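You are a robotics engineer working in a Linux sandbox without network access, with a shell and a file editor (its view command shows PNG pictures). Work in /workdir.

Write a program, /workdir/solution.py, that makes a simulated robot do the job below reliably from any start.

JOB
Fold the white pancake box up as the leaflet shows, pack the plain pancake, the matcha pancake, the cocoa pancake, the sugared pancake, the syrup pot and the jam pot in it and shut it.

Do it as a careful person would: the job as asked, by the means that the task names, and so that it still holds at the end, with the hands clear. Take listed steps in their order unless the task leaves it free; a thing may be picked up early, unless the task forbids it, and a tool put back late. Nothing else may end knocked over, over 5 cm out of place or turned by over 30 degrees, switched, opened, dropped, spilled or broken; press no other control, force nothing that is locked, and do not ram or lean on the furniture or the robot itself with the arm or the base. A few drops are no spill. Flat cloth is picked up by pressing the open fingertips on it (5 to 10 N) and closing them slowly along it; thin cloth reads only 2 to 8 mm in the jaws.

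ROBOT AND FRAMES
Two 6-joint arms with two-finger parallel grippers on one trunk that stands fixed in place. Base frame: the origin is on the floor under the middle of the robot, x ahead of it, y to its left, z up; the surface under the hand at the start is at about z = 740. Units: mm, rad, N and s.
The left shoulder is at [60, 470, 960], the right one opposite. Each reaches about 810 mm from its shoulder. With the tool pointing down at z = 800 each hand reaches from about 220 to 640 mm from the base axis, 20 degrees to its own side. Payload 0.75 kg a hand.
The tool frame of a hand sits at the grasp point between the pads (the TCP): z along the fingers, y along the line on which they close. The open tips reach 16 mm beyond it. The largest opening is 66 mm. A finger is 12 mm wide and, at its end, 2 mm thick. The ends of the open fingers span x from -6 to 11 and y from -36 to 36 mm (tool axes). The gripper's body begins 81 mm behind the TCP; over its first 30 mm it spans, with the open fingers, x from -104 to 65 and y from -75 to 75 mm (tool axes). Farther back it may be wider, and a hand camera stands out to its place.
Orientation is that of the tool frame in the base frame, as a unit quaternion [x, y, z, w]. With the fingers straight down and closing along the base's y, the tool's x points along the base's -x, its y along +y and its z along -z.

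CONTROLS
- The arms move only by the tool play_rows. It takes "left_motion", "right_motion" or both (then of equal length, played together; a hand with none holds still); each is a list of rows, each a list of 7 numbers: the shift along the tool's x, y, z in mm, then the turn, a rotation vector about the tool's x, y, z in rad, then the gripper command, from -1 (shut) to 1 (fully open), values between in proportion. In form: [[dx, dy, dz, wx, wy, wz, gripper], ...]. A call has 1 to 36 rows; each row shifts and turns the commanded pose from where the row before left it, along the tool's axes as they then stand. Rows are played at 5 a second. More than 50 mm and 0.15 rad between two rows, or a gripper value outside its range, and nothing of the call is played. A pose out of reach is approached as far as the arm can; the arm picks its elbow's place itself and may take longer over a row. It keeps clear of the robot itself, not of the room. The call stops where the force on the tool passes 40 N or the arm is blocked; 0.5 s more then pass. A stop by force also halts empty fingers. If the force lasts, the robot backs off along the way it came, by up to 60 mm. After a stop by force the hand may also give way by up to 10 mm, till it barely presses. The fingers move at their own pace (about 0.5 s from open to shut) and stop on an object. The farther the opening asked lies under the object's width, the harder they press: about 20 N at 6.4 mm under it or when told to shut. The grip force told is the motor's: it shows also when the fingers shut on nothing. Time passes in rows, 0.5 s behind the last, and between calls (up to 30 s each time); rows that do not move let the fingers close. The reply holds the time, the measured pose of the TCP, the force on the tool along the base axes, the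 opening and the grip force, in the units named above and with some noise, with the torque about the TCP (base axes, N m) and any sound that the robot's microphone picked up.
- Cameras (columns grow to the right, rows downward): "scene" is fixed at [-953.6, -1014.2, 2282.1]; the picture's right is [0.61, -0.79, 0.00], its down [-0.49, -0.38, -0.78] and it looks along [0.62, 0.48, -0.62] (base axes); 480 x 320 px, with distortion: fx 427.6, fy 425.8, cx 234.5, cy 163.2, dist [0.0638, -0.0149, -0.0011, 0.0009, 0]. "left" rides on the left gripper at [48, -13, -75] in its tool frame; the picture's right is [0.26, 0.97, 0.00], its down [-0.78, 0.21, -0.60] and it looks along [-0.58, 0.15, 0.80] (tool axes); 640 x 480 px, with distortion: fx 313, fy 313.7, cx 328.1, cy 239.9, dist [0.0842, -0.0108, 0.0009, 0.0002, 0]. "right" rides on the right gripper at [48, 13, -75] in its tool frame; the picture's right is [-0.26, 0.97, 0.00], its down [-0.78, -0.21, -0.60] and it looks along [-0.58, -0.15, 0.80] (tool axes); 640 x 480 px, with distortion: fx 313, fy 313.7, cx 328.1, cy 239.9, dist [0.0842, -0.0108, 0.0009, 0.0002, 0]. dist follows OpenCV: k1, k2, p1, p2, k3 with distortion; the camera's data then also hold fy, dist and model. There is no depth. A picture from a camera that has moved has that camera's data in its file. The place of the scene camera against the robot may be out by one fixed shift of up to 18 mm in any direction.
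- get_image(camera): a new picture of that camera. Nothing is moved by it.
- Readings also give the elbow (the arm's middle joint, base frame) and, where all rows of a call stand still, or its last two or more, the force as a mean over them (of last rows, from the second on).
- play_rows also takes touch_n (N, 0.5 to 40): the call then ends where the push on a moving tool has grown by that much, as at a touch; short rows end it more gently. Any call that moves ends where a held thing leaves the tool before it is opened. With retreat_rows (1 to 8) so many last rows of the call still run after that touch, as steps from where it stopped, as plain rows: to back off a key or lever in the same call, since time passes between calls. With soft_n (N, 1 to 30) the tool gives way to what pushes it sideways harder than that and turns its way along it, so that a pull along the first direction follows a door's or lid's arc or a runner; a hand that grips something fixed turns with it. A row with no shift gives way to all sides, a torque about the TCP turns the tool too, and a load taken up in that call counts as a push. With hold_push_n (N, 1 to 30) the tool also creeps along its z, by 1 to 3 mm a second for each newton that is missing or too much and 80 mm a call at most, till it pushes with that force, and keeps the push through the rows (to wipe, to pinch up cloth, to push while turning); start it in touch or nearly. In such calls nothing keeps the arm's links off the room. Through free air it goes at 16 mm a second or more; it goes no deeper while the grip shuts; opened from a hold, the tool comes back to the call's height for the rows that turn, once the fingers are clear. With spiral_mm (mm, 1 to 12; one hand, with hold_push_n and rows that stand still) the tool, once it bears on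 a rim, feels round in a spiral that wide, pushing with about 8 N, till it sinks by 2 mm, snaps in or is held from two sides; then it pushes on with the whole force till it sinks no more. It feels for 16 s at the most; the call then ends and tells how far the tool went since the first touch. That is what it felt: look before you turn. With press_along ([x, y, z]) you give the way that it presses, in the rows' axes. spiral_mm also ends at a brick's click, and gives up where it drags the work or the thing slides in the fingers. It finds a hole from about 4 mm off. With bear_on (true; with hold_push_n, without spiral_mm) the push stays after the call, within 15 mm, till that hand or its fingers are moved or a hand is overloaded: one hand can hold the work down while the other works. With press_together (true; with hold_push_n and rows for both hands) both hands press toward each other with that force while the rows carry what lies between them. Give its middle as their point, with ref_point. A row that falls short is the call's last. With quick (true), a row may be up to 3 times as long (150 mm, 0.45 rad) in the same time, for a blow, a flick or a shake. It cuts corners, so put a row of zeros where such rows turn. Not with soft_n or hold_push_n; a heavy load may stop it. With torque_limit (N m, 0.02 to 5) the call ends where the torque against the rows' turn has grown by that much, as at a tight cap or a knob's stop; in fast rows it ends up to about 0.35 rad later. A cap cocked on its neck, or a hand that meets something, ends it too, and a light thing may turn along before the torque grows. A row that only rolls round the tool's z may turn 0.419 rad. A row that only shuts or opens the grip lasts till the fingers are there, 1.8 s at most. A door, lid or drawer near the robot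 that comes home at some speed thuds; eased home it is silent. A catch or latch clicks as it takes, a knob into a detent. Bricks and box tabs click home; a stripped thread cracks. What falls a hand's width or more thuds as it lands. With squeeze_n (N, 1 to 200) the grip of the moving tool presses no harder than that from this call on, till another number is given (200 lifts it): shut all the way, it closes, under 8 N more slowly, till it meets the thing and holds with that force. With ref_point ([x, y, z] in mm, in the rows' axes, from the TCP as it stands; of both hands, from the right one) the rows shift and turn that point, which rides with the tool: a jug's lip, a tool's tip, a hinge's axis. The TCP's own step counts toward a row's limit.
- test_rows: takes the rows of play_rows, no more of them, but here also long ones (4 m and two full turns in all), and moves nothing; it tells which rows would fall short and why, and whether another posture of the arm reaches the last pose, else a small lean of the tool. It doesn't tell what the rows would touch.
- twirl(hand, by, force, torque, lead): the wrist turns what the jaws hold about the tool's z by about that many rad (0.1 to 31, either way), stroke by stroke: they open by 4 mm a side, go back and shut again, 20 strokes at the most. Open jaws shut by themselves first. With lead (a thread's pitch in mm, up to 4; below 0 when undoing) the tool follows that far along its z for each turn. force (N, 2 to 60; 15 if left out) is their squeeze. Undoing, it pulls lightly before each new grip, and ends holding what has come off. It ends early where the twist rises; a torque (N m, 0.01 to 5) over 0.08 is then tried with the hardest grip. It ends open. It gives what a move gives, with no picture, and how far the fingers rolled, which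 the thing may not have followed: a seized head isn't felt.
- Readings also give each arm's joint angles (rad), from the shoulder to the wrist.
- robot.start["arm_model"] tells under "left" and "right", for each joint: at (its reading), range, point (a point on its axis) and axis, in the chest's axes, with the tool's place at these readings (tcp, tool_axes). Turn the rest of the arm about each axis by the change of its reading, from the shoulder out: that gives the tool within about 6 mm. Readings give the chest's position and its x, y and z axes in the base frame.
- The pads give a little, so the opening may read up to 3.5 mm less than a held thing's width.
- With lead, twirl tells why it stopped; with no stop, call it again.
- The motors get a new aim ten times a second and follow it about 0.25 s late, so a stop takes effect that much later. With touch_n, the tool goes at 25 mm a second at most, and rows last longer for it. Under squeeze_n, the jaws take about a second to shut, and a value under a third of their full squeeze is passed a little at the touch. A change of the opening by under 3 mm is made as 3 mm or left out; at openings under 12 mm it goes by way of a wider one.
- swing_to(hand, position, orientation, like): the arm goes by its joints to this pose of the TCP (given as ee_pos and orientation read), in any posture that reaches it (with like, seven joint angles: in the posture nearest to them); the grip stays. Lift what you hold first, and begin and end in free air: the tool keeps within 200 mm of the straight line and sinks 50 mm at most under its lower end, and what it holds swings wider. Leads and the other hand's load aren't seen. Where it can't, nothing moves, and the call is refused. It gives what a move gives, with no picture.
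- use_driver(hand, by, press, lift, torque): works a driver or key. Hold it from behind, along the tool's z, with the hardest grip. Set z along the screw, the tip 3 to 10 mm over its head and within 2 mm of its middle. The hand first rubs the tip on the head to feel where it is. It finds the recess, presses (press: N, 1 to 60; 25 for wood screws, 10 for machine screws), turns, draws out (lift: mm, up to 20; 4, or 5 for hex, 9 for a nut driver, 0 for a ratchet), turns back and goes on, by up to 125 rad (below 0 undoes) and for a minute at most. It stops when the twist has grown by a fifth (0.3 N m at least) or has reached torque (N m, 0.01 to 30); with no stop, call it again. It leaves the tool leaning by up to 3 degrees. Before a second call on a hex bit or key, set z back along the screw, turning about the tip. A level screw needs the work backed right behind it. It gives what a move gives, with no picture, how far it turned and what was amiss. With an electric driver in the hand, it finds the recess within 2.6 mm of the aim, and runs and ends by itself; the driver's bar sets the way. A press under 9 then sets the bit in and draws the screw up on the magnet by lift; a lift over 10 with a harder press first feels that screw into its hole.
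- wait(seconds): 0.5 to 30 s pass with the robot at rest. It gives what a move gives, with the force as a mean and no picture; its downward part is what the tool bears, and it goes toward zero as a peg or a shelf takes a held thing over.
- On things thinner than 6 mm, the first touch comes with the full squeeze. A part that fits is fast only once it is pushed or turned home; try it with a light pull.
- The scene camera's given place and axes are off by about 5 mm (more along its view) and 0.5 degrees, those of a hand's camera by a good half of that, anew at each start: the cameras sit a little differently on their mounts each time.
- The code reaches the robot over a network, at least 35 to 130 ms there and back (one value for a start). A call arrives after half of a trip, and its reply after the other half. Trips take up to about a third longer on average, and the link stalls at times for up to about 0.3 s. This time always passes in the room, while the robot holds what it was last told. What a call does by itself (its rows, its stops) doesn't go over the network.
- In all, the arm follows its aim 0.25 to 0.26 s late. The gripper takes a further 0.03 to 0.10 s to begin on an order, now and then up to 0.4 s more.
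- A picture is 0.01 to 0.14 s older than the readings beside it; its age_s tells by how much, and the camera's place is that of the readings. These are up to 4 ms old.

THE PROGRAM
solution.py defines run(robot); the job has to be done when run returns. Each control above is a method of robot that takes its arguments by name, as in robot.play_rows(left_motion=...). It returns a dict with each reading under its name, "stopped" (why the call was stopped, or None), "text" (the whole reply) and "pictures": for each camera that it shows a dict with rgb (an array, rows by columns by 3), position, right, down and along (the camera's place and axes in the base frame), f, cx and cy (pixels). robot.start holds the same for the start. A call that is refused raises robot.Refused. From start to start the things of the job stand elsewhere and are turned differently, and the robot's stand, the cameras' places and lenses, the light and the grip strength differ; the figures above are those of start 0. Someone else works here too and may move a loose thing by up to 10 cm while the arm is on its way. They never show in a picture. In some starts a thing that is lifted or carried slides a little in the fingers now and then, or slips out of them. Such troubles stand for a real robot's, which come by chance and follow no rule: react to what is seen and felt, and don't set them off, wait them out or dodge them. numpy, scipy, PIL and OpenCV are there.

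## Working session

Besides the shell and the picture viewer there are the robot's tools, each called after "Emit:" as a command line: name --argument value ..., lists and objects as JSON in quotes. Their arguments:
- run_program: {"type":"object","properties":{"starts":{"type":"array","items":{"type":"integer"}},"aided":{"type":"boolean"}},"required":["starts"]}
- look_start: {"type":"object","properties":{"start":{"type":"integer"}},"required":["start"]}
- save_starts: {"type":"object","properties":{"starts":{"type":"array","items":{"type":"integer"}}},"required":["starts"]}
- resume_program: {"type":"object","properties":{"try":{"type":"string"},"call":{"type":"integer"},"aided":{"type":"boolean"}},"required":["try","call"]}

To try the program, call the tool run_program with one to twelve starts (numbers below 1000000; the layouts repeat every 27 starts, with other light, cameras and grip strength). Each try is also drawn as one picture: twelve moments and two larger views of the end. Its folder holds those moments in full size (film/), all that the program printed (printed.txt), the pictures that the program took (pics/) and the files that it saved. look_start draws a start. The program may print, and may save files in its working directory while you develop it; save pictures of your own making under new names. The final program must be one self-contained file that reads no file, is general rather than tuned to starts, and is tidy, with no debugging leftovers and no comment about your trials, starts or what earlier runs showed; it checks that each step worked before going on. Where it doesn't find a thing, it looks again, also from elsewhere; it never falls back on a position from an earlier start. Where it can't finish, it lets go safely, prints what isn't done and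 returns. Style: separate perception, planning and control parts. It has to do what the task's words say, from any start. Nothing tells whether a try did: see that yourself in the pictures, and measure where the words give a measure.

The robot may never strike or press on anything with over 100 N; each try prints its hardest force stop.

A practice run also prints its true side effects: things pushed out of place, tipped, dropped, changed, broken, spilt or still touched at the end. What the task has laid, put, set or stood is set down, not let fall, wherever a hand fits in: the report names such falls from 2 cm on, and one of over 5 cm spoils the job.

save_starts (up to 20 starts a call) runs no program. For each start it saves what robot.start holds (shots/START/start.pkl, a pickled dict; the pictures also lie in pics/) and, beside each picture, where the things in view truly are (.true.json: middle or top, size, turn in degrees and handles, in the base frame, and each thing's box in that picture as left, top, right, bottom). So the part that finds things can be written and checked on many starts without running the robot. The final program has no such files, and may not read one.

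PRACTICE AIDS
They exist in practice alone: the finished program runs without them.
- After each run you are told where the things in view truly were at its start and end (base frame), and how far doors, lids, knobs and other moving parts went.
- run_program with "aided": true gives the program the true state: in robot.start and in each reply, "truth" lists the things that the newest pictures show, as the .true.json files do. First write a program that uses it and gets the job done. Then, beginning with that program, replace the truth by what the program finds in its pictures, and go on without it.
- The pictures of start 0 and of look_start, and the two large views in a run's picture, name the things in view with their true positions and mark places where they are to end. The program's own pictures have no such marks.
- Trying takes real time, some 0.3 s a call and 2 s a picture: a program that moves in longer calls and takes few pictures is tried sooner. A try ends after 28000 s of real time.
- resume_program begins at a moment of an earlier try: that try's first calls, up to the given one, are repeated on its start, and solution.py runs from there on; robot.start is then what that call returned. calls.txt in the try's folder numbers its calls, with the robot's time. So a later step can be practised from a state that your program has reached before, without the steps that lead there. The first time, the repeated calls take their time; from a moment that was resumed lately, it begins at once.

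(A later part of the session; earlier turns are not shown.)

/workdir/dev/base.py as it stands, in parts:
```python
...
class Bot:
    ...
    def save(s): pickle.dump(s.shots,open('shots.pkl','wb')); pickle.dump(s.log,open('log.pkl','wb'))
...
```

```bash
cd /workdir; cat src/40_plan.py
```

```text
# ======================================================================================
# Planning: way points in the box's frame
# ======================================================================================

UP = vec(0, 0, 1)
CLEAR = 95.0  # fingertip height that clears the standing walls
OVERHEAD = 270.0  # and the open lid
OPEN_LID = {"back": 45, "lid": 20}  # how the lid has to stand for the wrist to turn a wing
ROLL_AT = -30.0  # where along the front wall the left hand works
SQUARE = pointing(0, 22, 180)  # the jaws close across the front wall
ON_THE_RIDGE = pointing(135, 35, 225)
HOLDING = {"left": pointing(-85, 35, 95), "right": pointing(90, 35, -90)}

# Where the cameras look from: fingertips (x, y, height), heading, tilt and the camera's side.
PARK = {"left": (330, 370, 260, -30, 10, 150), "right": (330, -400, 260, 30, 10, -150)}
SURVEY = {
    "right": [(300, -40, 180, -15, 30, -180), (330, -100, 220, 75, 30, 90), (390, -410, 200, 105, 30, -135),
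              (430, -380, 200, -90, 40, -30)],
    "left": [(420, 190, 260, -90, 30, 30), (310, 70, 190, 45, 40, 15), (310, -60, 180, -45, 30, 45),
             (360, -10, 210, -135, 30, 165)],
}
CLOSE_UPS = {
    "right": [(440, -50, 200, -30, 40, 15), (400, -100, 150, 120, 40, -75), (320, -160, 170, 30, 40, -135),
              (400, -220, 130, 90, 40, 75), (310, -280, 110, -105, 40, -180), (280, -420, 130, 75, 40, -180)],
    "left": [(460, -40, 120, -90, 30, -15), (360, 80, 120, 105, 20, -30), (340, 120, 130, -30, 40, 0),
             (290, 40, 120, 45, 40, 105), (290, -90, 130, -90, 40, -150), (370, 200, 170, -135, 40, 90)],
}
TRAY_VIEWS = [(300, 390, 320, 135, 10, 105), (390, 280, 300, -165, 20, 150), (340, 270, 320, -135, 10, 195),
              (470, 200, 300, -60, 30, 255)]
WIDER_VIEWS = [(420, 400, 300, 0, 10, 180), (470, 230, 280, -20, 15, 165), (400, 130, 280, -60, 15, 120),
               (330, 150, 280, -90, 15, 45)]
FROM_BEHIND = (0, -135, 205, 90, 15, -90)  # these go with the box
FROM_THE_FRONT = (0, 145, 205, -90, 15, 90)
BEFORE_THE_FRONT = (0, 220, 230, -90, 15, 90)
OVER_THE_BOX = (-40, 70, 180, 0, 8, 90)
OVER_THE_LID = (30, -210, 315, 65, 30, 90)
ORIGIN = Box((0, 0, 0))


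def way(box, point, axes, grip=None, force=(0, 0, 0)):
    return Way(box.pose @ frame(axes, point), grip, box.pose[:3, :3] @ np.asarray(force, float))


def raised(point, height):
    return vec(point[0], point[1], height)


def lifted(pose, height):
    return frame(pose[:3, :3], raised(pose[:3, 3], max(pose[2, 3], TABLE + height)))


def reaching(hand, point, swerve, tilt):
    """Fingertips at a point, tilted toward a heading `swerve` off the line from the shoulder, the camera behind."""
    dx, dy, _ = point - SHOULDER[hand]
    heading = np.degrees(np.arctan2(dy, dx)) + swerve
    return frame(pointing(heading, tilt, heading + 180), point)


def moved(ways, shift):
    return [w._replace(pose=frame(origin=shift) @ w.pose) for w in ways]


def tip_reach(axes, normal):
    """How far the shut fingertips stand out from their middle toward a face."""
    return 4.9 * abs(axes[:, 0] @ normal) + 2.0 * abs(axes[:, 1] @ normal)


def outer_pad(axes, inward, grip):
    """From the end of the pad that faces `inward` to midway between the fingertips."""
    across = axes[:, 1] * np.sign(axes[:, 1] @ inward)
    return across * grip / 2 + UP * tip_reach(axes, UP)


def sweep(box, count, folds):
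    """The box in `count` even stages while the named creases go through the given angles."""
    return [box.folded({name: np.interp(t, np.linspace(0, 1, len(angles)), angles) for name, angles in folds.items()})
            for t in np.linspace(0, 1, count)]


def plan_drag(arm, start, end):
    """The frames of a fingertip that presses the blank near one of its ends, and slides and turns with it."""
    def poses(u, v, tilt, places):
        midway = on_table(*np.add(start, end) / 2)
        touch = reaching(arm.hand, carry(midway, (u, v, CARD + 4.9 * sind(tilt))), swerve, tilt)
        return [on_table(*place) @ inverse(midway) @ touch for place in places]

    def merit(spot):
        ends = poses(*spot, (start, end))
        return min(20, *(arm.ease(Way(lifted(T, height))) for T in ends for height in (0, CLEAR)),
                   *(145 - abs(T[0, 3] - place[0]) for T, place in zip(ends, (start, end))))

    swerve, rows = (-20, (170, 115)) if arm.hand == "left" else (20, (-308, -265, -200))
    spots = [(u, v, tilt) for v in rows for u in (0, -60, 60) for tilt in (15, 25, 0, 35)]
    return poses(*max(spots, key=merit), np.linspace(start, end, 20))


def plan_hold(box, spot, axes, load=25, height=CARD):
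    return way(box, (*spot, height + tip_reach(axes, UP)), axes, 0, -load * UP)


def plan_pry(stages, panel, edge, axes, push, lift, grip=OPEN):
    """Set a pad on the table against a flat panel's cut edge and swing the edge up by friction."""
    box, inward = stages[0], -vec(*PANELS[panel].outward, 0)
    offset = outer_pad(axes, inward, grip)
    start = vec(*edge, 0) + offset
    reach = [way(box, start - 8 * inward + UP * z, axes, grip) for z in (CLEAR, 10)]
    land = way(box, start - 8 * inward - 2.5 * UP, axes, grip, -4 * UP)
    touch = [way(box, start - 8 * inward, axes, grip, -1 * UP),
             way(box, start, axes, grip, 4 * inward - 2.5 * UP),
             way(box, start, axes, grip, push * inward - 4 * UP)]
    swing = []
    for i, stage in enumerate(stages):
        T = stage.panel(panel)
        force = T[:3, :3] @ (push * inward + lift * min(1, i / 3) * UP)
        swing.append(way(box, carry(T, (*edge, 0)) + offset, axes, grip, force))
    return reach, land, touch, swing


def plan_push(stages, panel, spot, axes, grips, loads):
    """Swing a panel through its stages with one pad's end on its outer face."""
    inward = -vec(*PANELS[panel].outward, 0)
    ways = []
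    for stage, grip, load in zip(stages, np.broadcast_to(grips, len(stages)), np.broadcast_to(loads, len(stages))):
        T = stage.panel(panel)
        point = carry(T, (*spot, 0))
        point[2] = max(point[2], 2.5)
        ways.append(way(stage, point + outer_pad(axes, inward, grip), axes, grip, load * T[:3, 2] * bool(ways)))
    return ways


def plan_side(box, side, angle):
    """Pry with the pad square to the edge, as its corner would slip; then push, leaning away from the other hand."""
    s = PANELS[side].outward[0]
    square = pointing(90 + 90 * s, 6, 90)
    leaning = rot([np.radians(10), 0, 0]) @ pointing(90 + 90 * s, 8, 90 - 6 * s)
    grips = np.interp(range(10), (3, 6), (OPEN, 28))
    return (plan_pry(sweep(box, 9, {side: (0, 45)}), side, (s * 154.6, -10), square, 9, 3),
            plan_push(sweep(box, 10, {side: (5, angle)}), side, (s * 145, -20), leaning, grips, np.linspace(1, 10, 10)))


def plan_take_side(box, side, grip):
    """The jaws round a standing side; shut, they hold it upright."""
    return way(box, (PANELS[side].outward[0] * (101.5 + grip / 12), -10, 22), pointing(90, 15, -90), grip)


def plan_front(box, angle):
    """Pry the inner wall's edge up, push the front wall up by it, and go back."""
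    axes = pointing(-90, 35, 180)
    pried = sweep(box, 9, {"top": (0, 20, 40, 60), "inner": (0, 14, 14, 14)})
    pushed = sweep(box, 10, {"front": (0, angle), "top": [5] + 9 * [40], "inner": [0] + 9 * [7]})
    return (plan_pry(pried, "inner", (20, 192.6), pointing(-90, 25, 180), 8, 3, 28),
            plan_push(pushed, "inner", (20, 178), axes, 40, 2), way(box, (20, 215, 60), axes))


def plan_roll(box):
    """One fingertip leads the inner wall over and down; the other comes to hold the front wall.

    At first it pushes close to the creases, or only the outer one of the two would bend.
    A wall that is curled already is first set up by that other fingertip.
    """
    def span(lead, other, push=(0, 0, 0)):
        _, dv, dz = other - lead
        tilt = np.degrees(np.arctan2(-dz, dv))
        axes = pointing(-90, tilt, 180) @ rot([0, -np.radians(np.interp(tilt, (0, 35), (22, 0))), 0])
        return way(box, (lead + other) / 2, axes, np.hypot(dv, dz), push)

    ways = []
    columns = (25, 84, 88, 88), (4, 15, 88, 90), (20, 30, 37, 52), (180, 157, 160, 180), (0, 3, 6, 3)
    for front, top, inner, v, load in zip(*(np.interp(range(18), (0, 5, 12, 17), keys) for keys in columns)):
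        T = box.folded({"front": front, "top": top, "inner": inner}).panel("inner")
        lead = carry(T, (ROLL_AT, v, 0))
        other = vec(ROLL_AT, 87, 14) if top + inner > 126 else lead + 60 * vec(0, cosd(33), -sind(33))
        ways.append(span(lead, other, load * T[:3, 2]))
    if box.folds["top"] + box.folds["inner"] < 70:
        return [way(box, (ROLL_AT, 215, 60), pointing(-90, 35, 180), 40)] + ways
    heels = [outside(stage, "front", 102, ROLL_AT) for stage in sweep(box, 7, {"front": (box.folds["front"] - 10, 84)})]
    rising = [span(heel + OPEN * vec(0, -cosd(50), sind(50)), heel) for heel in heels]
    return [Way(rising[0].pose @ frame(origin=(0, 0, -70)), OPEN)] + rising + ways[-5:]


def plan_pinch(box, grip):
    """The jaws round the foot of the double wall, the outer pad at the front wall's face."""
    return way(box, (ROLL_AT, min(84 - grip / 2, 78.5), 8), SQUARE, grip)


def plan_ear(box, ear, angle):
    """The outer pad pushes the ear round low down, so that the side does not lean in and jam it."""
    s, t = np.sign(PANELS[ear].hinge)
    ways = []
    for a in np.linspace(min(box.folds[ear], 0) - 12, angle, 13):
        heading = -90 * t - s * t * np.interp(a, (40, 120), (8, -15 * (s > 0)))
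        axes = pointing(heading, 35 + 5 * t, 90 * t)
        T = box.folded({ear: a, PANELS[ear].parent: 88}).panel(ear)
        gap = tip_reach(axes, T[:3, 2]) + np.interp(a, (0, 90), (6, 0))
        ways.append(way(box, carry(T, (s * 113, t * 124, -gap)) + outer_pad(axes, vec(-s, 0, 0), 60), axes, 60))
    return ways


def plan_grip(box, grip):
    return way(box, (-15, 78, 26), SQUARE, grip)


def plan_back(box, angle):
    """The holding hand level and tipped; the other one's ways in under the flap, and up with it."""
    level, edge = plan_grip(box, 0), box.pose @ frame(origin=(0, 83, 0))
    tipped = Way(edge @ frame(rot([np.radians(-13), 0, 0])) @ inverse(edge) @ level.pose)
    axes = pointing(90, 45, 180)
    stages = sweep(box, 13, {"back": (5, 45, angle, angle), "lid": (0, 10, 12, 41), "flap": (0, 3, 3, 3)})
    return (level, tipped, [way(box, (0, v, 15), axes, 0) for v in (-350, -310)],
            plan_push(stages, "flap", (0, -312), axes, 0, 0))


def plan_turn(stages, panel, tip, fingers, camera):
    """Take a panel by its faces and lead it through its stages: the frames short of it, and on it."""
    z = vec(cosd(fingers), sind(fingers), 0)
    x = camera * np.cross(UP, z)
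    grasp = frame(np.c_[x, np.cross(z, x), z], (*tip, CARD / 2))
    poses = [stage.pose @ stage.panel(panel) @ grasp for stage in stages]
    return [pose @ frame(origin=(0, 0, -60)) for pose in poses], poses


def plan_wing(box, wing, angle):
    s = PANELS[wing].outward[0]
    lift = {name: [box.folds[name]] + 2 * [max(box.folds[name], least)] for name, least in OPEN_LID.items()}
    return plan_turn(sweep(box, 11, {wing: (box.folds[wing], angle), **lift}), wing, (s * 125, -244), 87 + s * 22, s)


def plan_flap(box, flap, angle):
    back = box.folds["back"]
    return plan_turn(sweep(box, 11, {flap: (box.folds[flap], angle), "back": (back, back - 5)}), flap, (0, -303), 60, 1)


def straddle(box, rear, front, lean=0):
    """The ends of the two pads at two points, one behind the other."""
    _, dv, dz = front - rear
    axes = pointing(90, np.degrees(np.arctan2(dz, dv)), 180) @ rot([0, -np.radians(lean), 0])
    return way(box, (rear + front) / 2 - axes[:, 2] * 4.9 * sind(lean), axes, np.hypot(dv, dz))


def outside(box, panel, v, u=0):
    return carry(box.panel(panel), (u, v, 0))


def plan_lid_over(box):
    """The upper finger swings back wall and lid up, sliding down the lid till the lower one backs the wall."""
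    ways = []
    stages = sweep(box, 13, {"back": (15, 60, 90, 90), "lid": (15, 22, 28, 55)})
    for i, stage in enumerate(stages):
        front = outside(stage, "lid", np.interp(i, (2, 8), (-265, -188)))
        tilt = np.interp(i, (8, 12), (62, 46))
        ways.append(straddle(box, front - 64 * vec(0, cosd(tilt), sind(tilt)), front))
    return ways


def plan_tuck(box):
    """One finger bends the flap in behind the front wall, the other one pushes the lid down."""
    bend, lower, press = [], [], []
    lids = np.maximum((52, 53, 60, 63), min(box.folds["lid"], 70))
    for stage in sweep(box, 7, {"back": (90, 90), "lid": lids[:3], "flap": (15, 65, 115)}):
        front = outside(stage, "flap", -318)
        bend.append(straddle(box, front - vec(0, 60, min(0, -(stage.folds["flap"] - 65) / 4)), front, 10))
    for stage in sweep(box, 5, {"back": (90, 90), "lid": (lids[3], 76), "flap": (115, 115)}):
        lower.append(straddle(box, outside(stage, "lid", -245) + 4 * UP, outside(stage, "flap", -318), 10))
    for stage, v in zip(sweep(box, 4, {"back": (90, 90), "lid": (79, 91)}), (72, 78, 80, 80)):
        press.append(straddle(box, outside(stage, "lid", -235), vec(0, v, 61), 10))
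    approach = [way(box, (0, 110, z), pointing(-90, tilt, 180)) for z, tilt in ((80, 40), (180, 20))]
    return approach + moved(bend[:1], 25 * UP) + bend[:1], bend, lower, press


# A stage of the work: the hardest way points of each hand, the rectangles (half width, back, front) that box and
# fingers take up, the place (x, y) that suits arms without errors, and where (u) a fingertip slides on the table.
Work = namedtuple("Work", "left right space usual landing", defaults=(0,))
SIDES_UP = [(100, -335, 188), (143, -272, -170), (106, -140, 140), (124, -140, -100), (124, 100, 140)]


def ear_ways(ears):
    return [w for ear in ears for w in plan_ear(ORIGIN.folded({ear: -28}), ear, 155)[::6]]


def side_work(side):
    (reach, land, _, _), _ = plan_side(ORIGIN, side, 155)
    s = PANELS[side].outward[0]
    space = SIDES_UP + [(160, -140, 140)] * (s > 0)
    return Work([plan_hold(ORIGIN, (0, 35), HOLDING["left"])], [reach[0], land], space, (406 - 14 * s, -135), 159 * s)


def back_ear_work():
    left = [plan_hold(ORIGIN, (0, 55), HOLDING["left"])]
    return Work(left, ear_ways(BACK_EARS), SIDES_UP + [(142, -150, -95)], (400, -125))


def front_ear_work():
    right = [plan_hold(ORIGIN, (15, -45), HOLDING["right"])]
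    return Work(ear_ways(FRONT_EARS), right, SIDES_UP + [(142, 95, 150)], (392, -120))


def front_wall_work():
    left = [plan_roll(ORIGIN)[-1], *(way(ORIGIN, (ROLL_AT, 66, z), SQUARE) for z in (3, 70))]
    right = [way(ORIGIN, (40, 78, z), ON_THE_RIDGE) for z in (50, CLEAR)]
    right += [plan_take_side(ORIGIN, side, 60) for side in SIDES]
    return Work(left, right, SIDES_UP + [(140, -40, 20), (45, 0, 212)], (390, -120))


def lid_work():
    _, _, lower, press = plan_tuck(ORIGIN)
    wings = [plan_wing(ORIGIN.folded(OPEN_LID), wing, 150) for wing in WINGS]
    right = [Way(T) for out, poses in wings for T in (lifted(out[0], 240), out[0], poses[0], poses[-1])]
    return Work([lower[0], press[0]], right, [(190, -340, -50), (105, -50, 92)], (360, -20))


def spare(arms, room, work, place):
    """The least margin that a stage has at a place: to the arms' limits, other things and the table's edge.

    Where room is short, coming close to another thing counts for less than a pose that the arm cannot take.
    """
    shift = on_table(*place) @ inverse(ORIGIN.pose)
    u, v, _ = carry(inverse(shift), np.pad(room.obstacles, ((0, 0), (0, 1)))).T
    gap = min(np.max([abs(u) - half, back - v, v - front], 0).min(initial=99) for half, back, front in work.space)
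    ease = min(arms[hand].ease(w._replace(pose=shift @ w.pose)) for hand in HANDS for w in getattr(work, hand))
    brink = min(place[0] - room.edge - 60, 2 * (abs(place[0] + work.landing - room.edge) - 8))
    return min(max(gap, 3 + gap / 4), ease, brink)


def choose_place(arms, room, work):
    steps = range(-32, 33, 8)
    places = [vec(*work.usual, 0) + (dx, dy, yaw) for dx in steps for dy in steps for yaw in (0, -6, 6)]
    places.sort(key=lambda place: np.linalg.norm(place[:2] - work.usual))
    return max(places, key=lambda place: min(8 if place[2] else 14, spare(arms, room, work, place)))


SPOTS = [("pot", (0, -30)), ("pot", (0, 26))] + [("pancake", (u, v)) for v in (-32, 28) for u in (54, -54)]
WIDTHS = {"pot": 42.0, "pancake": 54.0}
GRASP = 11.0  # height of the fingertips over the foot of what they carry
GRASP_LEVEL = TABLE + CARD + GRASP


def fills(box, item, kind, spot):
    return item.kind == kind and np.linalg.norm(carry(box.pose, (*spot, 0))[:2] - item.place) < 14


def is_packed(box, item):
    return any(fills(box, item, *spot) for spot in SPOTS)


def waiting(box, items, kind):
    return [item for item in items if item.kind == kind and not is_packed(box, item)]


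def hand_points(opening):
    """Points along the fingers' edges and round the gripper's body, in the fingertip frame."""
    back = np.arange(0.0, 80, 3)
    fingers = [np.c_[x, s * (opening / 2 + y), -back]
               for s in (-1, 1) for x in (-5 - 0.21 * back, 5 + 0.31 * back) for y in (0 * back, 2 + 0.515 * back)]
    body = sides_of([(62, 75, -97), (62, -75, -97), (-107, -75, -97), (-107, 75, -97)])
    return np.vstack(fingers + [np.linspace(a, b, 50) for a, b in body])


def crowding(box, others, points):
    """How badly points of the hand come near the box and the other things."""
    gaps = [(carry(inverse(box.pose @ box.panel(slab.panel)), points) @ slab.normals.T - slab.offsets).max(-1)
            for slab in SLABS]
    gaps += [np.maximum(np.linalg.norm(points[..., :2] - other.place, axis=-1) - WIDTHS[other.kind] / 2,
                        points[..., 2] - TOP_LEVEL) for other in others]
    return (np.maximum(7 - np.min(gaps, 0), 0) ** 2).sum(-1)


def plan_carry(box, start, end, grasp):
    """Fingertip frames from one place to the other: low, over the wall, and turning about the vertical only."""
    tilt, first, last = grasp
    poses = []
    for t in np.linspace(0, 1, 25):
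        point = start + t * (end - start)
        u, v, _ = abs(carry(inverse(box.pose), (*point, 0)))
        lift = np.interp(max(u - 104, v - 84), (45, 80), (66, 40))
        poses.append(reaching("left", vec(*point, GRASP_LEVEL + lift), first + t * (last - first), tilt))
    down = [frame(T[:3, :3], raised(T[:3, 3], GRASP_LEVEL)) for T in (poses[0], poses[-1])]
    return [frame(origin=raised(5 * T[:3, 2], 0)) @ T for T in (down[0], *poses, down[1])]


def choose_grasp(arm, box, item, end, others):
    """The tilt, and the swerves at both ends, that leave the arm and the fingers most room."""
    def strain(pose):
        return max(15 - arm.ease(Way(pose)), 0) ** 3

    def best(place, tilt):
        swerves = np.arange(-150, 151, 10)
        poses = [reaching("left", vec(*place, GRASP_LEVEL), swerve, tilt) for swerve in swerves]
        costs = crowding(box, others, np.array([carry(T, hand) + raised(5 * T[:3, 2], 0) for T in poses]))
        costs += [strain(T) + strain(lifted(T, 80)) for T in poses] + abs(swerves) / 30
        return costs.min(), swerves[costs.argmin()]

    hand, options = hand_points(WIDTHS[item.kind] + 10), []
    for tilt in (-12, -6, 0, 6, 12, 18, 24):
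        (cost0, first), (cost1, last) = best(item.place, tilt), best(end, tilt)
        way_cost = max(map(strain, plan_carry(box, item.place, end, (tilt, first, last))))
        options.append((cost0 + cost1 + way_cost + abs(tilt - 6) / 6, (tilt, first, last)))
    return min(options)


def choose_item(arm, box, items, kind, end):
    """The thing to take next, and its grasp. One that lies astray in the box comes first."""
    options = []
    for item in waiting(box, items, kind):
        cost, grasp = choose_grasp(arm, box, item, end, [other for other in items if other is not item])
        options.append(((not near([item], box.place[:2], 100), cost), item, grasp))
    return min(options, key=lambda option: option[0])[1:]
```

```bash
cd /workdir; cat runs/076_start114/printed.txt; tail -32 runs/076_start114/calls.txt | cut -c1-220; ls runs/076_start114/pics | tail; ls runs/076_start114/film; cat dev/stub; cat dev/x.py
```

```text
Given up: stopped in row 5 (left hand): the force on the tool passed its limit at 49 N (the readings are from after the stop); the commanded pose is now the measured one. Not done: the front wall, the back wall, wings and flap, packing, shutting the lid.
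172 551.6 s play_rows
173 553.8 s play_rows
174 555.0 s play_rows
175 557.3 s play_rows
176 560.5 s play_rows
177 563.0 s play_rows
178 564.6 s play_rows
179 564.6 s get_image
180 571.5 s play_rows
181 575.6 s play_rows
182 577.3 s play_rows
183 579.1 s play_rows
184 582.3 s play_rows
185 585.0 s play_rows
186 587.4 s play_rows
187 588.8 s play_rows
188 590.7 s play_rows
189 592.2 s play_rows
190 593.6 s play_rows
191 595.5 s play_rows
192 597.6 s play_rows
193 598.9 s play_rows
194 600.9 s play_rows
195 602.5 s play_rows
196 604.8 s play_rows
197 606.3 s play_rows
198 607.6 s swing_to
199 608.4 s swing_to
200 610.8 s play_rows
201 614.6 s play_rows
202 617.5 s play_rows
203 621.5 s play_rows
185_left.json
185_left.png
187_left.json
187_left.png
193_left.json
193_left.png
203_left.json
203_left.png
218_left.json
218_left.png
00_0s.png
01_24s.png
02_53s.png
03_74s.png
04_101s.png
05_135s.png
06_169s.png
07_255s.png
08_342s.png
09_418s.png
10_528s.png
11_622s.png
#!/bin/sh
# stub [until] [cheat]
printf "import sys; sys.path.insert(0,'/workdir/dev')\nimport x\ndef run(robot): x.stages(robot,cheat=${2:-False},until='$1')\n" > /workdir/solution.py
"""dev harness: loads src, logs, checkpoints"""
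import glob,sys,pickle,os,traceback,time
for _f in sorted(glob.glob('/workdir/src/*.py')): exec(compile(open(_f).read(),_f,'exec'))
np.set_printoptions(precision=1,suppress=True,linewidth=200)
CHEAT=[False]; VERB=[open(os.devnull,'w')]
def I(a): return '('+' '.join('%.0f'%(round(x)+0) for x in a)+')'
def myname(n):
    return n.replace('white pancake box ','').replace('right','near').replace('left','far').replace('lid wing','wing').replace('lid flap','flap').replace('wall top','top').replace(' wall','')
def ab(n): return ''.join(w[0] for w in n.split()) if ' ' in n else n
def say(*a): print(*a); print(*a,file=VERB[0])
class Spy:
    """wraps the robot: keeps the truth and logs remarks"""
    def __init__(s,robot):
        s.r=robot; s.start=robot.start; s.Refused=robot.Refused; s.box=Box((0,0,0)); s.things={}; s.tilt=0; s.time=robot.start.get('time_s',0); s.see(robot.start); s.fresh=set()
    def see(s,x):
        s.fresh=set()
        for t in x.get('truth') or []:
            old=s.things.get(t['name'])
            if old and 'now' not in t and 'inside' not in t['name'] and np.linalg.norm(vec(*t['centre'][:2])-old['centre'][:2])>15: print('   jump',t['name'],I(old['centre']),I(t['centre']),t.get('tilt'),file=VERB[0])
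            s.things[t['name']]=t
            if t['name']=='white pancake box': s.box.place=vec(*t['centre'][:2],(t['yaw']+360)%360-180); s.tilt=t.get('tilt',0)
            elif 'now' in t: s.box.folds[myname(t['name'])]=t['now']; s.fresh.add(myname(t['name']))
        if 'lid' in s.fresh and 'back' not in s.fresh:
            t=s.things['white pancake box lid']; d=carry(inverse(s.box.pose),t['centre'])-carry(inverse(s.box.pose),t['pivot'])
            s.box.folds['back']=np.degrees(np.arctan2(d[2],-d[1]))%360-s.box.folds['lid']; s.box.folds['back']=(s.box.folds['back']+90)%360-90; s.fresh.add('back')
    def __getattr__(s,k):
        def f(**kw):
            x=getattr(s.r,k)(**kw); s.see(x); s.time=x.get('time_s',s.time)
            extra=[l for l in x['text'].split('\n') if not l.startswith(('left_','right_','chest','time_s','truth','stops so far')) and 'joints allow' not in l]
            if k!='get_image' and (extra or x['stopped']): say('   ! %.0f'%s.time,' / '.join(extra).replace(', approached as far as the arm can','')[:150])
            return x
        return f
    def state(s): return I(s.box.place)+(f" tilt {s.tilt}" if s.tilt else '')+' '+' '.join(f"{ab(n)} {v:.0f}" for n,v in s.box.folds.items() if abs(v)>0.9 and n in s.fresh)
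def caller():
    return '<'.join(f'{f.name}:{f.lineno}' if i==0 else f.name for i,f in enumerate([f for f in traceback.extract_stack()[::-1] if '50_job' in f.filename and f.name not in('go','reach')][:1]))
def wrap(cls):
    def deco(new):
        old=getattr(cls,new.__name__); setattr(cls,new.__name__,lambda self,*a,**k:new(old,self,*a,**k))
    return deco
@wrap(Arm)
def commands(old,self,path):
    q=np.degrees([self.joints_for(w.pose) for w in path])
    if q[:,4].min()<9 or abs(q[:,3]).max()>150 or q[:,1].max()>80 or abs(q[:,5]).max()>168 or q[:,4].max()>123 or q[:,2].min()<12: say('   ~',caller(),self.hand,'j2 %.0f j3 %.0f j4 %.0f j5 %.0f..%.0f j6 %.0f'%(q[:,1].max(),q[:,2].min(),abs(q[:,3]).max(),q[:,4].min(),q[:,4].max(),abs(q[:,5]).max()))
    return old(self,path)
@wrap(Arm)
def read(old,self,reply): old(self,reply); self.force=vec(*reply[self.hand+'_contact_force'])
_fe=fit_edges
def fit_edges(*a):
    r=_fe(*a); LAST['shares']=r[2]; return r
@wrap(Rig)
def move(old,rig,**k):
    try: return old(rig,**k)
    finally:
        for h in HANDS:
            if h in k:
                a=rig.arms[h]; B=inverse(rig.robot.box.pose); g=carry(B,a.goal.pose[:3,3])
                print('%.0f'%rig.robot.time,caller(),h[0],I(g),'e'+I(carry(B,a.tip[:3,3])-g),'F'+I(B[:3,:3]@a.force),'w%.0f'%a.width,rig.robot.state(),file=VERB[0])
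LAST={}
@wrap(Job)
def retreat(old,self):
    e=sys.exc_info()[1]
    if e: say('SETBACK %.0f'%self.rig.robot.time,str(e)[:60],[f.name+':%d'%f.lineno for f in traceback.extract_tb(e.__traceback__) if '50_job' in f.filename and f.name not in('attempt','go')],self.rig.robot.state())
    old(self)
@wrap(Job)
def crease(old,self,name,bend,*a):
    log=[]
    def b(n,angle): bend(n,angle); log.append('%.0f>%.0f'%(angle,self.box.folds[n]))
    try: old(self,name,b,*a)
    finally: say(' c',ab(name),*log)
@wrap(Job)
def drag(old,self,place,h): say(' drag',I(self.box.place),'>',I(place),len(h)); old(self,place,h)
@wrap(View)
def __init__(old,self,hand,pic,eye,opening): old(self,hand,pic,eye,opening); self.raw=(hand,dict(pic),eye,opening)
def keep(spy,tag,view,**k):
    hand,pic,eye,opening=view.raw; pic={**pic,'rgb':cv2.imencode('.png',pic['rgb'])[1]}
    with open('views.pkl','ab') as f: pickle.dump(dict(tag=tag,raw=(hand,pic,eye,opening),time=spy.time,place=spy.box.place,folds=dict(spy.box.folds),fresh=set(spy.fresh),things=dict(spy.things),**k),f)
def watch(spy):
    G=globals(); rb,fi=read_box,find_items
    def read_box_(view,error,box,loose,*a):
        got,share=rb(view,error,box,loose,*a); keep(spy,'box '+caller(),view,error=error,prior=(box.place,box.folds),loose=loose); T=spy.box
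        odd=[n for n in loose if spy.things and abs(got.folds[n]-T.folds[n])>(12 if n in('top','inner','flap') else 5)]
        if odd or share<0.5 or (spy.things and (abs(got.place-T.place-LAST['gauge'])>(4,4,2)).any()): print(' odd %.0f'%spy.time,view.hand[0],'d'+I(got.place-T.place-LAST['gauge']) if spy.things else '','s%.2f'%share,*[f"{ab(n)} {got.folds[n]:.0f}/{T.folds[n]:.0f}"+'?'*(n not in spy.fresh) for n in odd])
        (lambda *a:print(*a,file=VERB[0]))(' look %.0f'%spy.time,view.hand[0],I(got.place),'d'+I(got.place-T.place) if spy.things else '','s%.1f'%share,' '.join(f"{ab(n)} {got.folds[n]:.0f}"+(f"/{T.folds[n]:.0f}"+'?'*(n not in spy.fresh))*bool(spy.things) for n in loose))
        if CHEAT[0]:
            got=got.folded({n:T.folds[n] for n in loose if n in spy.fresh and abs(T.folds[n]-got.folds[n])>4}); share=1
            if (abs(got.place-T.place-LAST['gauge'])>(4,4,2)).any(): got.place=T.place+LAST['gauge']
        return got,share
    def find_items_(view,error,*a):
        items=fi(view,error,*a); keep(spy,'items',view,error=error); T={k:vec(*v['centre'][:2]) for k,v in spy.things.items() if k.endswith(('pancake','pot'))}
        def name(it):
            if not T: return it.kind[:3]+I(it.place)
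            k=min(T,key=lambda k:np.linalg.norm(T[k]-it.place)); return k[:3]+'!!'*(not k.endswith(it.kind))+I(it.place-T[k])
        print(' items %.0f'%spy.time,*map(name,items),file=VERB[0]); return items
    cp=choose_place
    def choose_place_(arms,room,work):
        p=cp(arms,room,work); (lambda *a:print(*a,file=VERB[0]))(' place',I(p),'spare %.0f'%spare(arms,room,work,p),'edge',room.edge); return p
    G['read_box'],G['find_items'],G['choose_place']=read_box_,find_items_,choose_place_
    @wrap(Calibration)
    def learn(old,self,views,box,reaches):
        for v in views: keep(spy,'calib',v)
        b=old(self,views,box,reaches); say(' calib',I(box.place),b and I(b.place),'true',I(spy.box.place),'shares',I(10*LAST['shares']))
        if b: LAST['gauge']=b.place-spy.box.place
        return b
def key(r): return '/workdir/ckpt/%.1f_%s.pkl'%(r['time_s'],'_'.join('%.0f'%x for x in [*r['left_ee_pos'],*r['right_ee_pos']]))
def ckpt(job,spy,name):
    rig=job.rig; rig.dwell(0.5)
    pickle.dump(({k:v for k,v in vars(job).items() if k!='rig'},{k:v for k,v in vars(rig).items() if k not in('robot','reply')},spy.box,spy.things,dict(LAST),name),open(key(rig.reply),'wb')); say('CKPT',name,'%.1f'%rig.reply['time_s'])
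def restore(spy):
    if spy.time<0.1: return Job(spy),None
    num=lambda f:np.array(os.path.basename(f)[:-4].split('_'),float)*[10,1,1,1,1,1,1]
    f=min(sorted(glob.glob('/workdir/ckpt/*.pkl'),key=os.path.getmtime)[::-1],key=lambda f:np.linalg.norm(num(f)-num(key(spy.start))))
    j,r,spy.box,spy.things,last,name=pickle.load(open(f,'rb')); LAST.update(last)
    job=Job.__new__(Job); job.rig=Rig.__new__(Rig); vars(job).update({'retrying':False,'items':[],'way_back':[],**j}); vars(job.rig).update(r,robot=spy,reply=spy.start); return job,name
def stages(robot,until=None,cheat=False):
    sys.stdout=open('log.txt','w',buffering=1); VERB[0]=open('verb.txt','w',buffering=1); spy=Spy(robot); watch(spy); job,at=restore(spy); CHEAT[0]=cheat
    body=[s for _,s in STEPS]; names=[f.__name__ for f in body]
    try:
        for f in body[names.index(at)+1 if at else 0:]:
            job.attempt(f)
            if f.__name__=='pack' and spy.things: say(' packed',*[k[:3]+I(carry(inverse(spy.box.pose),t['centre']))+f" tilt {t['tilt']}"*bool(t['tilt']) for k,t in spy.things.items() if k.endswith(('pancake','pot'))])
            ckpt(job,spy,f.__name__)
            if f.__name__==until: break
        else: say('ALL DONE')
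    except Setback as e: say('GIVEUP',e)
    except Exception: say(traceback.format_exc()[-900:])
    for c in ('left','right','scene'): spy.get_image(camera=c)
def load_views(run):
    V=[]
    with open(glob.glob(f'/workdir/runs/{run}*/views.pkl')[0],'rb') as f:
        while True:
            try: d=pickle.load(f)
            except EOFError: return V
            V.append(d)
def view_of(d):
    hand,pic,eye,opening=d['raw']; return View(hand,{**pic,'rgb':cv2.imdecode(pic['rgb'],1)},eye,opening)
def play(robot,fn,cheat=False):
    sys.stdout=open('log.txt','w',buffering=1); VERB[0]=open('verb.txt','w',buffering=1); spy=Spy(robot); watch(spy); job,at=restore(spy); CHEAT[0]=cheat
    def note(tag,*names):
        B=inverse(spy.box.pose)
        say(tag,*[h[0]+I(carry(B,a.tip[:3,3]))+'F'+I(B[:3,:3]@a.force)+'w%.1f'%a.width for h,a in job.rig.arms.items()],I(spy.box.place),'tilt %s'%spy.tilt if spy.tilt else '',*['%s %.1f'%(ab(n),spy.box.folds[n]) for n in names])
    try: fn(job,note)
    except Setback as e: say('GIVEUP',e)
    except Exception: say(traceback.format_exc()[-900:])
    for c in ('left','right','scene'): spy.get_image(camera=c)
```

```bash
cd /workdir; cp solution.py old/solution_076.py; rm -rf old/src_e; cp -r src old/src_e; dev/stub fold_front False; cat solution.py; cat dev/lg; cat dev/e3.py
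```

```text
import sys; sys.path.insert(0,'/workdir/dev')
import x
def run(robot): x.stages(robot,cheat=False,until='fold_front')
#!/usr/bin/env python3
import sys,glob,re
n=int(sys.argv[1]) if len(sys.argv)>1 else 1; skip=sys.argv[2] if len(sys.argv)>2 else None
for d in sorted(glob.glob('/workdir/runs/*'))[-n:]:
    print('==',d.split('/')[-1]); c={l.split()[1]:l.split()[0] for l in open(d+'/calls.txt') if 'wait' in l}; ck=[]; cr=[]
    for l in open(d+'/log.txt'):
        l=l.rstrip()
        if l.startswith('CKPT'): ck.append(l.split()[1].replace('fold_','')+'/'+c.get(l.split()[-1],'?')); continue
        if l.startswith(' c '): cr.append(l[3:]); continue
        if not(skip and re.search(skip,l)): print(l.replace(' look','')[:220])
    print(*cr,sep=', '); print(*ck)
import x
from x import *
ST=[(-105,20,175,0,15,180),(-80,70,165,-30,15,150),OVER_THE_BOX,FROM_THE_FRONT]
def views(job):
    for st in ST:
        job.box=job.box.folded({**dict.fromkeys(LID_FOLDS,90)})
        job.locate('left',{n:LID_FOLDS[n] for n in('back','lid')},st); T=job.rig.robot.box.folds
        say(st,'%.1f %.1f / %.1f %.1f'%(job.box.folds['back'],job.box.folds['lid'],T['back'],T['lid']))
def go(job,note):
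    pt=x.plan_tuck
    def short(box):
        a,b,l,p=pt(box); return a,b,l,p[:2]
    x.plan_tuck=short
    job.locate("left", LID_FOLDS, OVER_THE_BOX)
    gg=job.go
    job.go=lambda h,w,*a,**k: gg(h,[q._replace(force=np.zeros(3)) if q.force[2]==-12 else q for q in w],*a,**k)
    job.tuck(); job.go=gg; job.stand('right',PARK['right'])
    note('shut','back','lid','flap'); views(job)
    for up in (16,10,0):
        job.stand('right',PARK['right'])
        press=pt(job.box)[3]
        job.reach('left',moved(press[-1:],35*UP),130); job.go('left',moved([press[-1]],up*UP) if up else [press[-1]._replace(force=-12*UP)],6); note('press','back','lid','flap'); job.rig.dwell(10)
        job.stand('right',PARK['right']); views(job)
def run(robot): x.play(robot,go)
```

Emit:
run_program --starts '[114,111]' --aided true

```text
start 114: the program ran to its end; ended at 587 s after 200 calls; force stops 0; side effects: none; picture: runs/077_start114/film.png
truly, at the start (base frame, mm): white pancake box middle [363.0, -101.0, 741.0], turned 178.0 degrees; plain pancake middle [502.0, 243.0, 756.0], turned -121.0 degrees; white pancake box inside top [363.0, -103.0, 743.0], turned 178.0 degrees; matcha pancake middle [546.0, 317.0, 756.0], turned -41.0 degrees; cocoa pancake middle [424.0, 289.0, 756.0], turned 39.0 degrees; sugared pancake middle [469.0, 363.0, 756.0], turned 119.0 degrees; syrup pot middle [347.0, 335.0, 756.0], turned 59.0 degrees; jam pot middle [391.0, 409.0, 756.0], turned 59.0 degrees; white pancake box right front ear middle [239.0, 11.0, 741.0], turned to -0.0 degrees (shut 90.0, open 0.0); white pancake box wall top middle [368.0, 37.0, 741.0], turned to -0.0 degrees (shut 90.0, open 0.0); white pancake box front wall middle [367.0, 7.0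, 741.0], turned to -0.0 degrees (shut 90.0, open 0.0); white pancake box inner wall middle [369.0, 67.0, 741.0], turned to -0.0 degrees (shut 90.0, open 0.0); white pancake box right side middle [235.0, -97.0, 741.0], turned to 0.0 degrees (shut 90.0, open 0.0); steel tray middle [445.0, 327.0, 746.0], turned 59.0 degrees; white pancake box left front ear middle [495.0, 3.0, 741.0], turned to -0.0 degrees (shut 90.0, open 0.0); white pancake box right back ear middle [232.0, -204.0, 741.0], turned to 0.0 degrees (shut 90.0, open 0.0)
truly, at the end (base frame, mm): white pancake box middle [377.0, -132.0, 742.0], turned -179.0 degrees; plain pancake middle [502.0, 243.0, 756.0], turned -121.0 degrees; white pancake box inside top [377.0, -133.0, 743.0], turned -179.0 degrees; matcha pancake middle [546.0, 317.0, 756.0], turned -41.0 degrees; cocoa pancake middle [424.0, 289.0, 756.0], turned 39.0 degrees; sugared pancake middle [469.0, 363.0, 756.0], turned 119.0 degrees; syrup pot middle [347.0, 335.0, 756.0], turned 59.0 degrees; jam pot middle [391.0, 409.0, 756.0], turned 59.0 degrees; white pancake box inner wall middle [375.0, -57.0, 769.0], turned to 94.6 degrees (shut 90.0, open 0.0); white pancake box front wall middle [375.0, -50.0, 768.0], turned to 89.5 degrees (shut 90.0, open 0.0); white pancake box wall top middle [375.0, -53.0, 795.0], turned to 84.6 degrees (shut 90.0, open 0.0); white pancake box left front ear middle [448.0, -51.0, 768.0], turned to 89.6 degrees (shut 90.0, open 0.0); white pancake box right side middle [275.0, -134.0, 768.0], turned to 89.1 degrees (shut 90.0, open 0.0); white pancake box left side middle [479.0, -129.0, 768.0], turned to 89.1 degrees (shut 90.0, open 0.0); white pancake box right back ear middle [307.0, -212.0,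 768.0], turned to 90.0 degrees (shut 90.0, open 0.0); white pancake box left back ear middle [452.0, -208.0, 768.0], turned to 89.2 degrees (shut 90.0, open 0.0)
truly, parts that move: white pancake box right front ear turns from 90 (shut) to 0 (open) degrees: -0 at the start, -33 to 148.1 on the way, 89.6 at the end; white pancake box wall top turns from 90 (shut) to 0 (open) degrees: -0 at the start, -0 to 86.3 on the way, 84.6 at the end; white pancake box front wall turns from 90 (shut) to 0 (open) degrees: -0 at the start, -0 to 90.7 on the way, 89.5 at the end; white pancake box inner wall turns from 90 (shut) to 0 (open) degrees: -0 at the start, -0 to 110 on the way, 94.6 at the end; white pancake box right side turns from 90 (shut) to 0 (open) degrees: 0 at the start, 0 to 147.9 on the way, 89.1 at the end; white pancake box left front ear turns from 90 (shut) to 0 (open) degrees: -0 at the start, -27.9 to 152.5 on the way, 89.6 at the end; white pancake box right back ear turns from 90 (shut) to 0 (open) degrees: 0 at the start, -32.9 to 152.4 on the way, 90 at the end; white pancake box back wall turns from 90 (shut) to 0 (open) degrees: -0 at the start, -0.4 to -0 on the way, 0 at the end

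start 111: the program ran to its end; ended at 677 s after 222 calls; force stops 0; side effects: none; picture: runs/077_start111/film.png
truly, at the start (base frame, mm): white pancake box middle [466.0, -124.0, 741.0], turned 180.0 degrees; plain pancake middle [448.0, 315.0, 756.0], turned -10.0 degrees; white pancake box inside top [466.0, -126.0, 743.0], turned 180.0 degrees; matcha pancake middle [364.0, 330.0, 756.0], turned 70.0 degrees; cocoa pancake middle [432.0, 226.0, 756.0], turned 150.0 degrees; sugared pancake middle [348.0, 242.0, 756.0], turned -130.0 degrees; syrup pot middle [416.0, 138.0, 756.0], turned 170.0 degrees; jam pot middle [331.0, 153.0, 756.0], turned 170.0 degrees; white pancake box right front ear middle [339.0, -16.0, 741.0], turned to -0.0 degrees (shut 90.0, open 0.0); white pancake box right side middle [338.0, -124.0, 741.0], turned to 0.0 degrees (shut 90.0, open 0.0); steel tray middle [390.0, 232.0, 746.0], turned 170.0 degrees; white pancake box front wall middle [467.0, -16.0, 741.0], turned to -0.0 degrees (shut 90.0, open 0.0); white pancake box wall top middle [467.0, 14.0, 741.0], turned to -0.0 degrees (shut 90.0, open 0.0); white pancake box right back ear middle [338.0, -231.0, 741.0], turned to 0.0 degrees (shut 90.0, open 0.0); white pancake box inner wall middle [467.0, 43.0, 741.0], turned to -0.0 degrees (shut 90.0, open 0.0); white pancake box back wall middle [466.0, -233.0, 741.0], turned to -0.0 degrees (shut 90.0, open 0.0)
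truly, at the end (base frame, mm): white pancake box middle [358.0, -156.0, 742.0], turned -178.0 degrees; plain pancake middle [446.0, 317.0, 756.0], turned -12.0 degrees; white pancake box inside top [358.0, -158.0, 743.0], turned -178.0 degrees; matcha pancake middle [361.0, 335.0, 756.0], turned 68.0 degrees; cocoa pancake middle [427.0, 229.0, 756.0], turned 148.0 degrees; sugared pancake middle [343.0, 247.0, 756.0], turned -132.0 degrees; syrup pot middle [408.0, 141.0, 756.0], turned 168.0 degrees; jam pot middle [324.0, 158.0, 756.0], turned 168.0 degrees; white pancake box inner wall middle [356.0, -82.0, 769.0], turned to 92.1 degrees (shut 90.0, open 0.0); white pancake box front wall middle [355.0, -74.0, 768.0], turned to 89.5 degrees (shut 90.0, open 0.0); white pancake box wall top middle [355.0, -78.0, 795.0], turned to 87.1 degrees (shut 90.0, open 0.0); white pancake box left front ear middle [428.0, -76.0, 768.0], turned to 89.6 degrees (shut 90.0, open 0.0); white pancake box right side middle [256.0, -159.0, 768.0], turned to 89.6 degrees (shut 90.0, open 0.0); white pancake box left side middle [460.0, -153.0, 768.0], turned to 89.6 degrees (shut 90.0, open 0.0); white pancake box right back ear middle [288.0, -237.0, 768.0], turned to 90.0 degrees (shut 90.0, open 0.0); white pancake box left back ear middle [433.0, -232.0, 768.0], turned to 90.3 degrees (shut 90.0, open 0.0)
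truly, parts that move: white pancake box right front ear turns from 90 (shut) to 0 (open) degrees: -0 at the start, -45.9 to 149.1 on the way, 89.6 at the end; white pancake box right side turns from 90 (shut) to 0 (open) degrees: 0 at the start, 0 to 151.1 on the way, 89.6 at the end; white pancake box front wall turns from 90 (shut) to 0 (open) degrees: -0 at the start, -0 to 90.6 on the way, 89.5 at the end; white pancake box wall top turns from 90 (shut) to 0 (open) degrees: -0 at the start, -0 to 88.9 on the way, 87.1 at the end; white pancake box right back ear turns from 90 (shut) to 0 (open) degrees: 0 at the start, -45.9 to 151.7 on the way, 90 at the end; white pancake box inner wall turns from 90 (shut) to 0 (open) degrees: -0 at the start, -0 to 109.6 on the way, 92.1 at the end; white pancake box back wall turns from 90 (shut) to 0 (open) degrees: -0 at the start, -0.3 to 0.1 on the way, 0 at the end; white pancake box lid flap turns from 90 (shut) to 0 (open) degrees: 0 at the start, 0 to 0 on the way, 0 at the end
```

```bash
cd /workdir; dev/lg 2; grep -n "roll_front\|pinch" runs/077_start114/verb.txt | head -12 | cut -c1-200; grep -n "roll_front\|pinch" runs/077_start111/verb.txt | head -12| cut -c1-200; python3 - <<'E'
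from PIL import Image
import glob
fs=['runs/076_start114/pics/193_left.png','runs/076_start114/pics/203_left.png','runs/076_start114/pics/218_left.png','runs/076_start114/film/11_622s.png']
ims=[Image.open(f).convert('RGB').resize((640,480)) for f in fs]
W=Image.new('RGB',(1280,960))
for i,m in enumerate(ims): W.paste(m,((i%2)*640,(i//2)*480))
W.save('pics/f114.png')
E
```

```text
== 077_start111
 calib (460 -130 0) (474 -123 0) true (466 -124 0) shares (10 10 10 10 9 10 10 10 9 10)
 drag (474 -123 0) > (392 -135 0) 2
 calib (395 -140 0) (396 -136 0) true (389 -138 -1) shares (8 10 10 8 9 10 9 9 9 10 9 7)
 odd 277 r d(0 0 0) s0.96 ffe -17/-28
 odd 280 r d(0 0 -1) s0.97 ffe -17/-28
 odd 363 r d(0 0 0) s0.97 ffe -19/-28 nfe 0/-24
   ~ bend_ear:235 left j2 80 j3 27 j4 38 j5 60..77 j6 73
   ~ bend_ear:236 left j2 80 j3 27 j4 49 j5 26..60 j6 87
   ! 652 heard: click, click
fs 154>86 157>91, ns 154>89, fbe 152>90, nbe 152>90, ffe 152>90, nfe 152>89, front 92>34
lay_out/61 far_side/85 near_side/113 back_ears/133 front_ears/162 front/219
== 077_start114
 calib (365 -85 -3) (368 -104 -2) true (363 -101 -2) shares (10 10 10 10 10 10 10 10 10 10)
 calib (370 -105 -3) (368 -103 -2) true (363 -101 -2) shares (10 10 10 10 10 10 10 10 10 10 10 10)
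 odd 290 r d(0 -1 0) s0.98 nfe 0/-16
 odd 491 l d(0 0 0) s0.83 top 19/5? inner 7/23?
 odd 526 l d(-1 0 0) s0.80 top 21/5? inner 7/23?
   ! 564 heard: click, click
fs 154>87, ns 154>88, fbe 152>89, nbe 152>90, ffe 152>91, nfe 152>88, front 92>33
lay_out/53 far_side/71 near_side/97 back_ears/117 front_ears/146 front/197
171:534 roll_front:273 l (-25 214 60) e(-1 2 1) F(-2 3 0) w40 (384 -124 0) front 34 top 5 inner 23 ns 89 nbe 90 fs 88 fbe 89
172:538 roll_front:275 l (-25 101 58) e(-2 -2 3) F(2 0 0) w60 (384 -124 0) front 86 top 9 inner 31 nfe 89 nbe 90 fs 88 fbe 89
173:540 roll_front:275 l (-25 89 49) e(-2 -2 3) F(0 0 5) w60 (384 -124 0) front 90 top 19 inner 52 nfe 90 nbe 90 fs 88 fbe 89
174:541 roll_front:275 l (-25 84 30) e(0 1 -1) F(-1 -4 6) w60 (384 -124 0) front 88 top 76 inner 55 nfe 90 nbe 90 fs 88 fbe 89
175:544 roll_front:275 l (-24 65 20) e(4 2 0) F(0 -2 1) w40 (383 -122 0) front 88 top 82 inner 61 nfe 89 nbe 90 ffe 89 fbe 89
176:547 roll_front:277 l (-24 63 8) e(-1 1 -2) F(1 -4 3) w36 (383 -122 0) front 88 top 86 inner 62 ns 89 nfe 90 nbe 90 fbe 89
177:550 pinch:268 l (-24 76 8) e(0 1 -2) F(0 -1 0) w8 (383 -123 0) front 90 top 70 inner 110 nfe 90 nbe 90 fs 89 fbe 89
180:559 pinch:268 l (-23 78 8) e(-1 -1 -1) F(1 -2 0) w8 (382 -124 0) front 90 top 70 inner 110 ns 89 nfe 90 fs 89 ffe 90 fbe 89
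181:561 pinch:268 l (-23 78 8) e(-1 -1 -1) F(-1 -1 0) w8 (382 -124 0) front 90 top 71 inner 110 ns 89 nfe 90 fs 89 ffe 90 fbe 89
184:564 pinch:268 l (-23 77 8) e(-3 -1 -3) F(1 -8 1) w13 (382 -124 0) front 90 top 83 inner 96 ns 89 nfe 90 fs 89 ffe 90 fbe 89
185:565 pinch:268 l (-23 66 8) e(-3 -1 1) F(-2 2 -1) w36 (382 -124 0) front 90 top 84 inner 96 ns 89 nfe 90 nbe 90 fs 89 ffe 90
199:623 roll_front:273 l (-22 216 60) e(0 2 -1) F(0 1 0) w40 (366 -146 0) front 35 top 4 inner 24 ns 90 nbe 90 fs 90 fbe 90
200:628 roll_front:275 l (-22 103 58) e(-2 -2 1) F(0 3 1) w60 (366 -146 0) front 89 top 7 inner 32 nfe 90 nbe 90 fs 90 fbe 90
201:629 roll_front:275 l (-22 92 49) e(-1 0 0) F(0 3 5) w60 (366 -147 0) front 91 top 24 inner 54 nfe 93 nbe 90 fs 90 fbe 90
202:631 roll_front:275 l (-22 87 30) e(-1 2 -3) F(-2 -2 2) w61 (366 -147 0) front 86 top 80 inner 53 nfe 89 nbe 90 fs 90 fbe 90
203:634 roll_front:275 l (-23 68 20) e(3 2 -2) F(-1 0 0) w39 (365 -145 -1) front 88 top 84 inner 61 nfe 90 nbe 90 ffe 90 fbe 90
204:637 roll_front:277 l (-22 65 8) e(0 1 -2) F(-2 7 -1) w36 (365 -145 -1) front 88 top 89 inner 59 ns 90 nfe 90 nbe 90 fbe 90
205:640 pinch:268 l (-24 80 8) e(1 1 -1) F(-3 3 -1) w8 (366 -147 -1) front 90 top 70 inner 110 nfe 90 nbe 90 fs 90 fbe 90
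208:649 pinch:268 l (-22 80 8) e(-1 0 -1) F(3 -9 2) w8 (364 -146 -1) front 90 top 71 inner 109 ns 90 nfe 90 fs 90 ffe 90 fbe 90
209:650 pinch:268 l (-22 80 8) e(-1 0 -2) F(3 -9 1) w9 (364 -146 -1) front 90 top 74 inner 106 ns 90 nfe 90 fs 90 ffe 90 fbe 90
212:654 pinch:268 l (-22 80 8) e(-3 1 -2) F(-5 9 -5) w13 (364 -147 -1) front 90 top 84 inner 96 ns 90 nfe 90 fs 90 ffe 90 fbe 90
213:655 pinch:268 l (-22 69 8) e(-2 -2 5) F(-7 13 -1) w36 (364 -147 -1) front 90 top 84 inner 95 ns 90 nfe 90 nbe 90 fs 90 ffe 90
```

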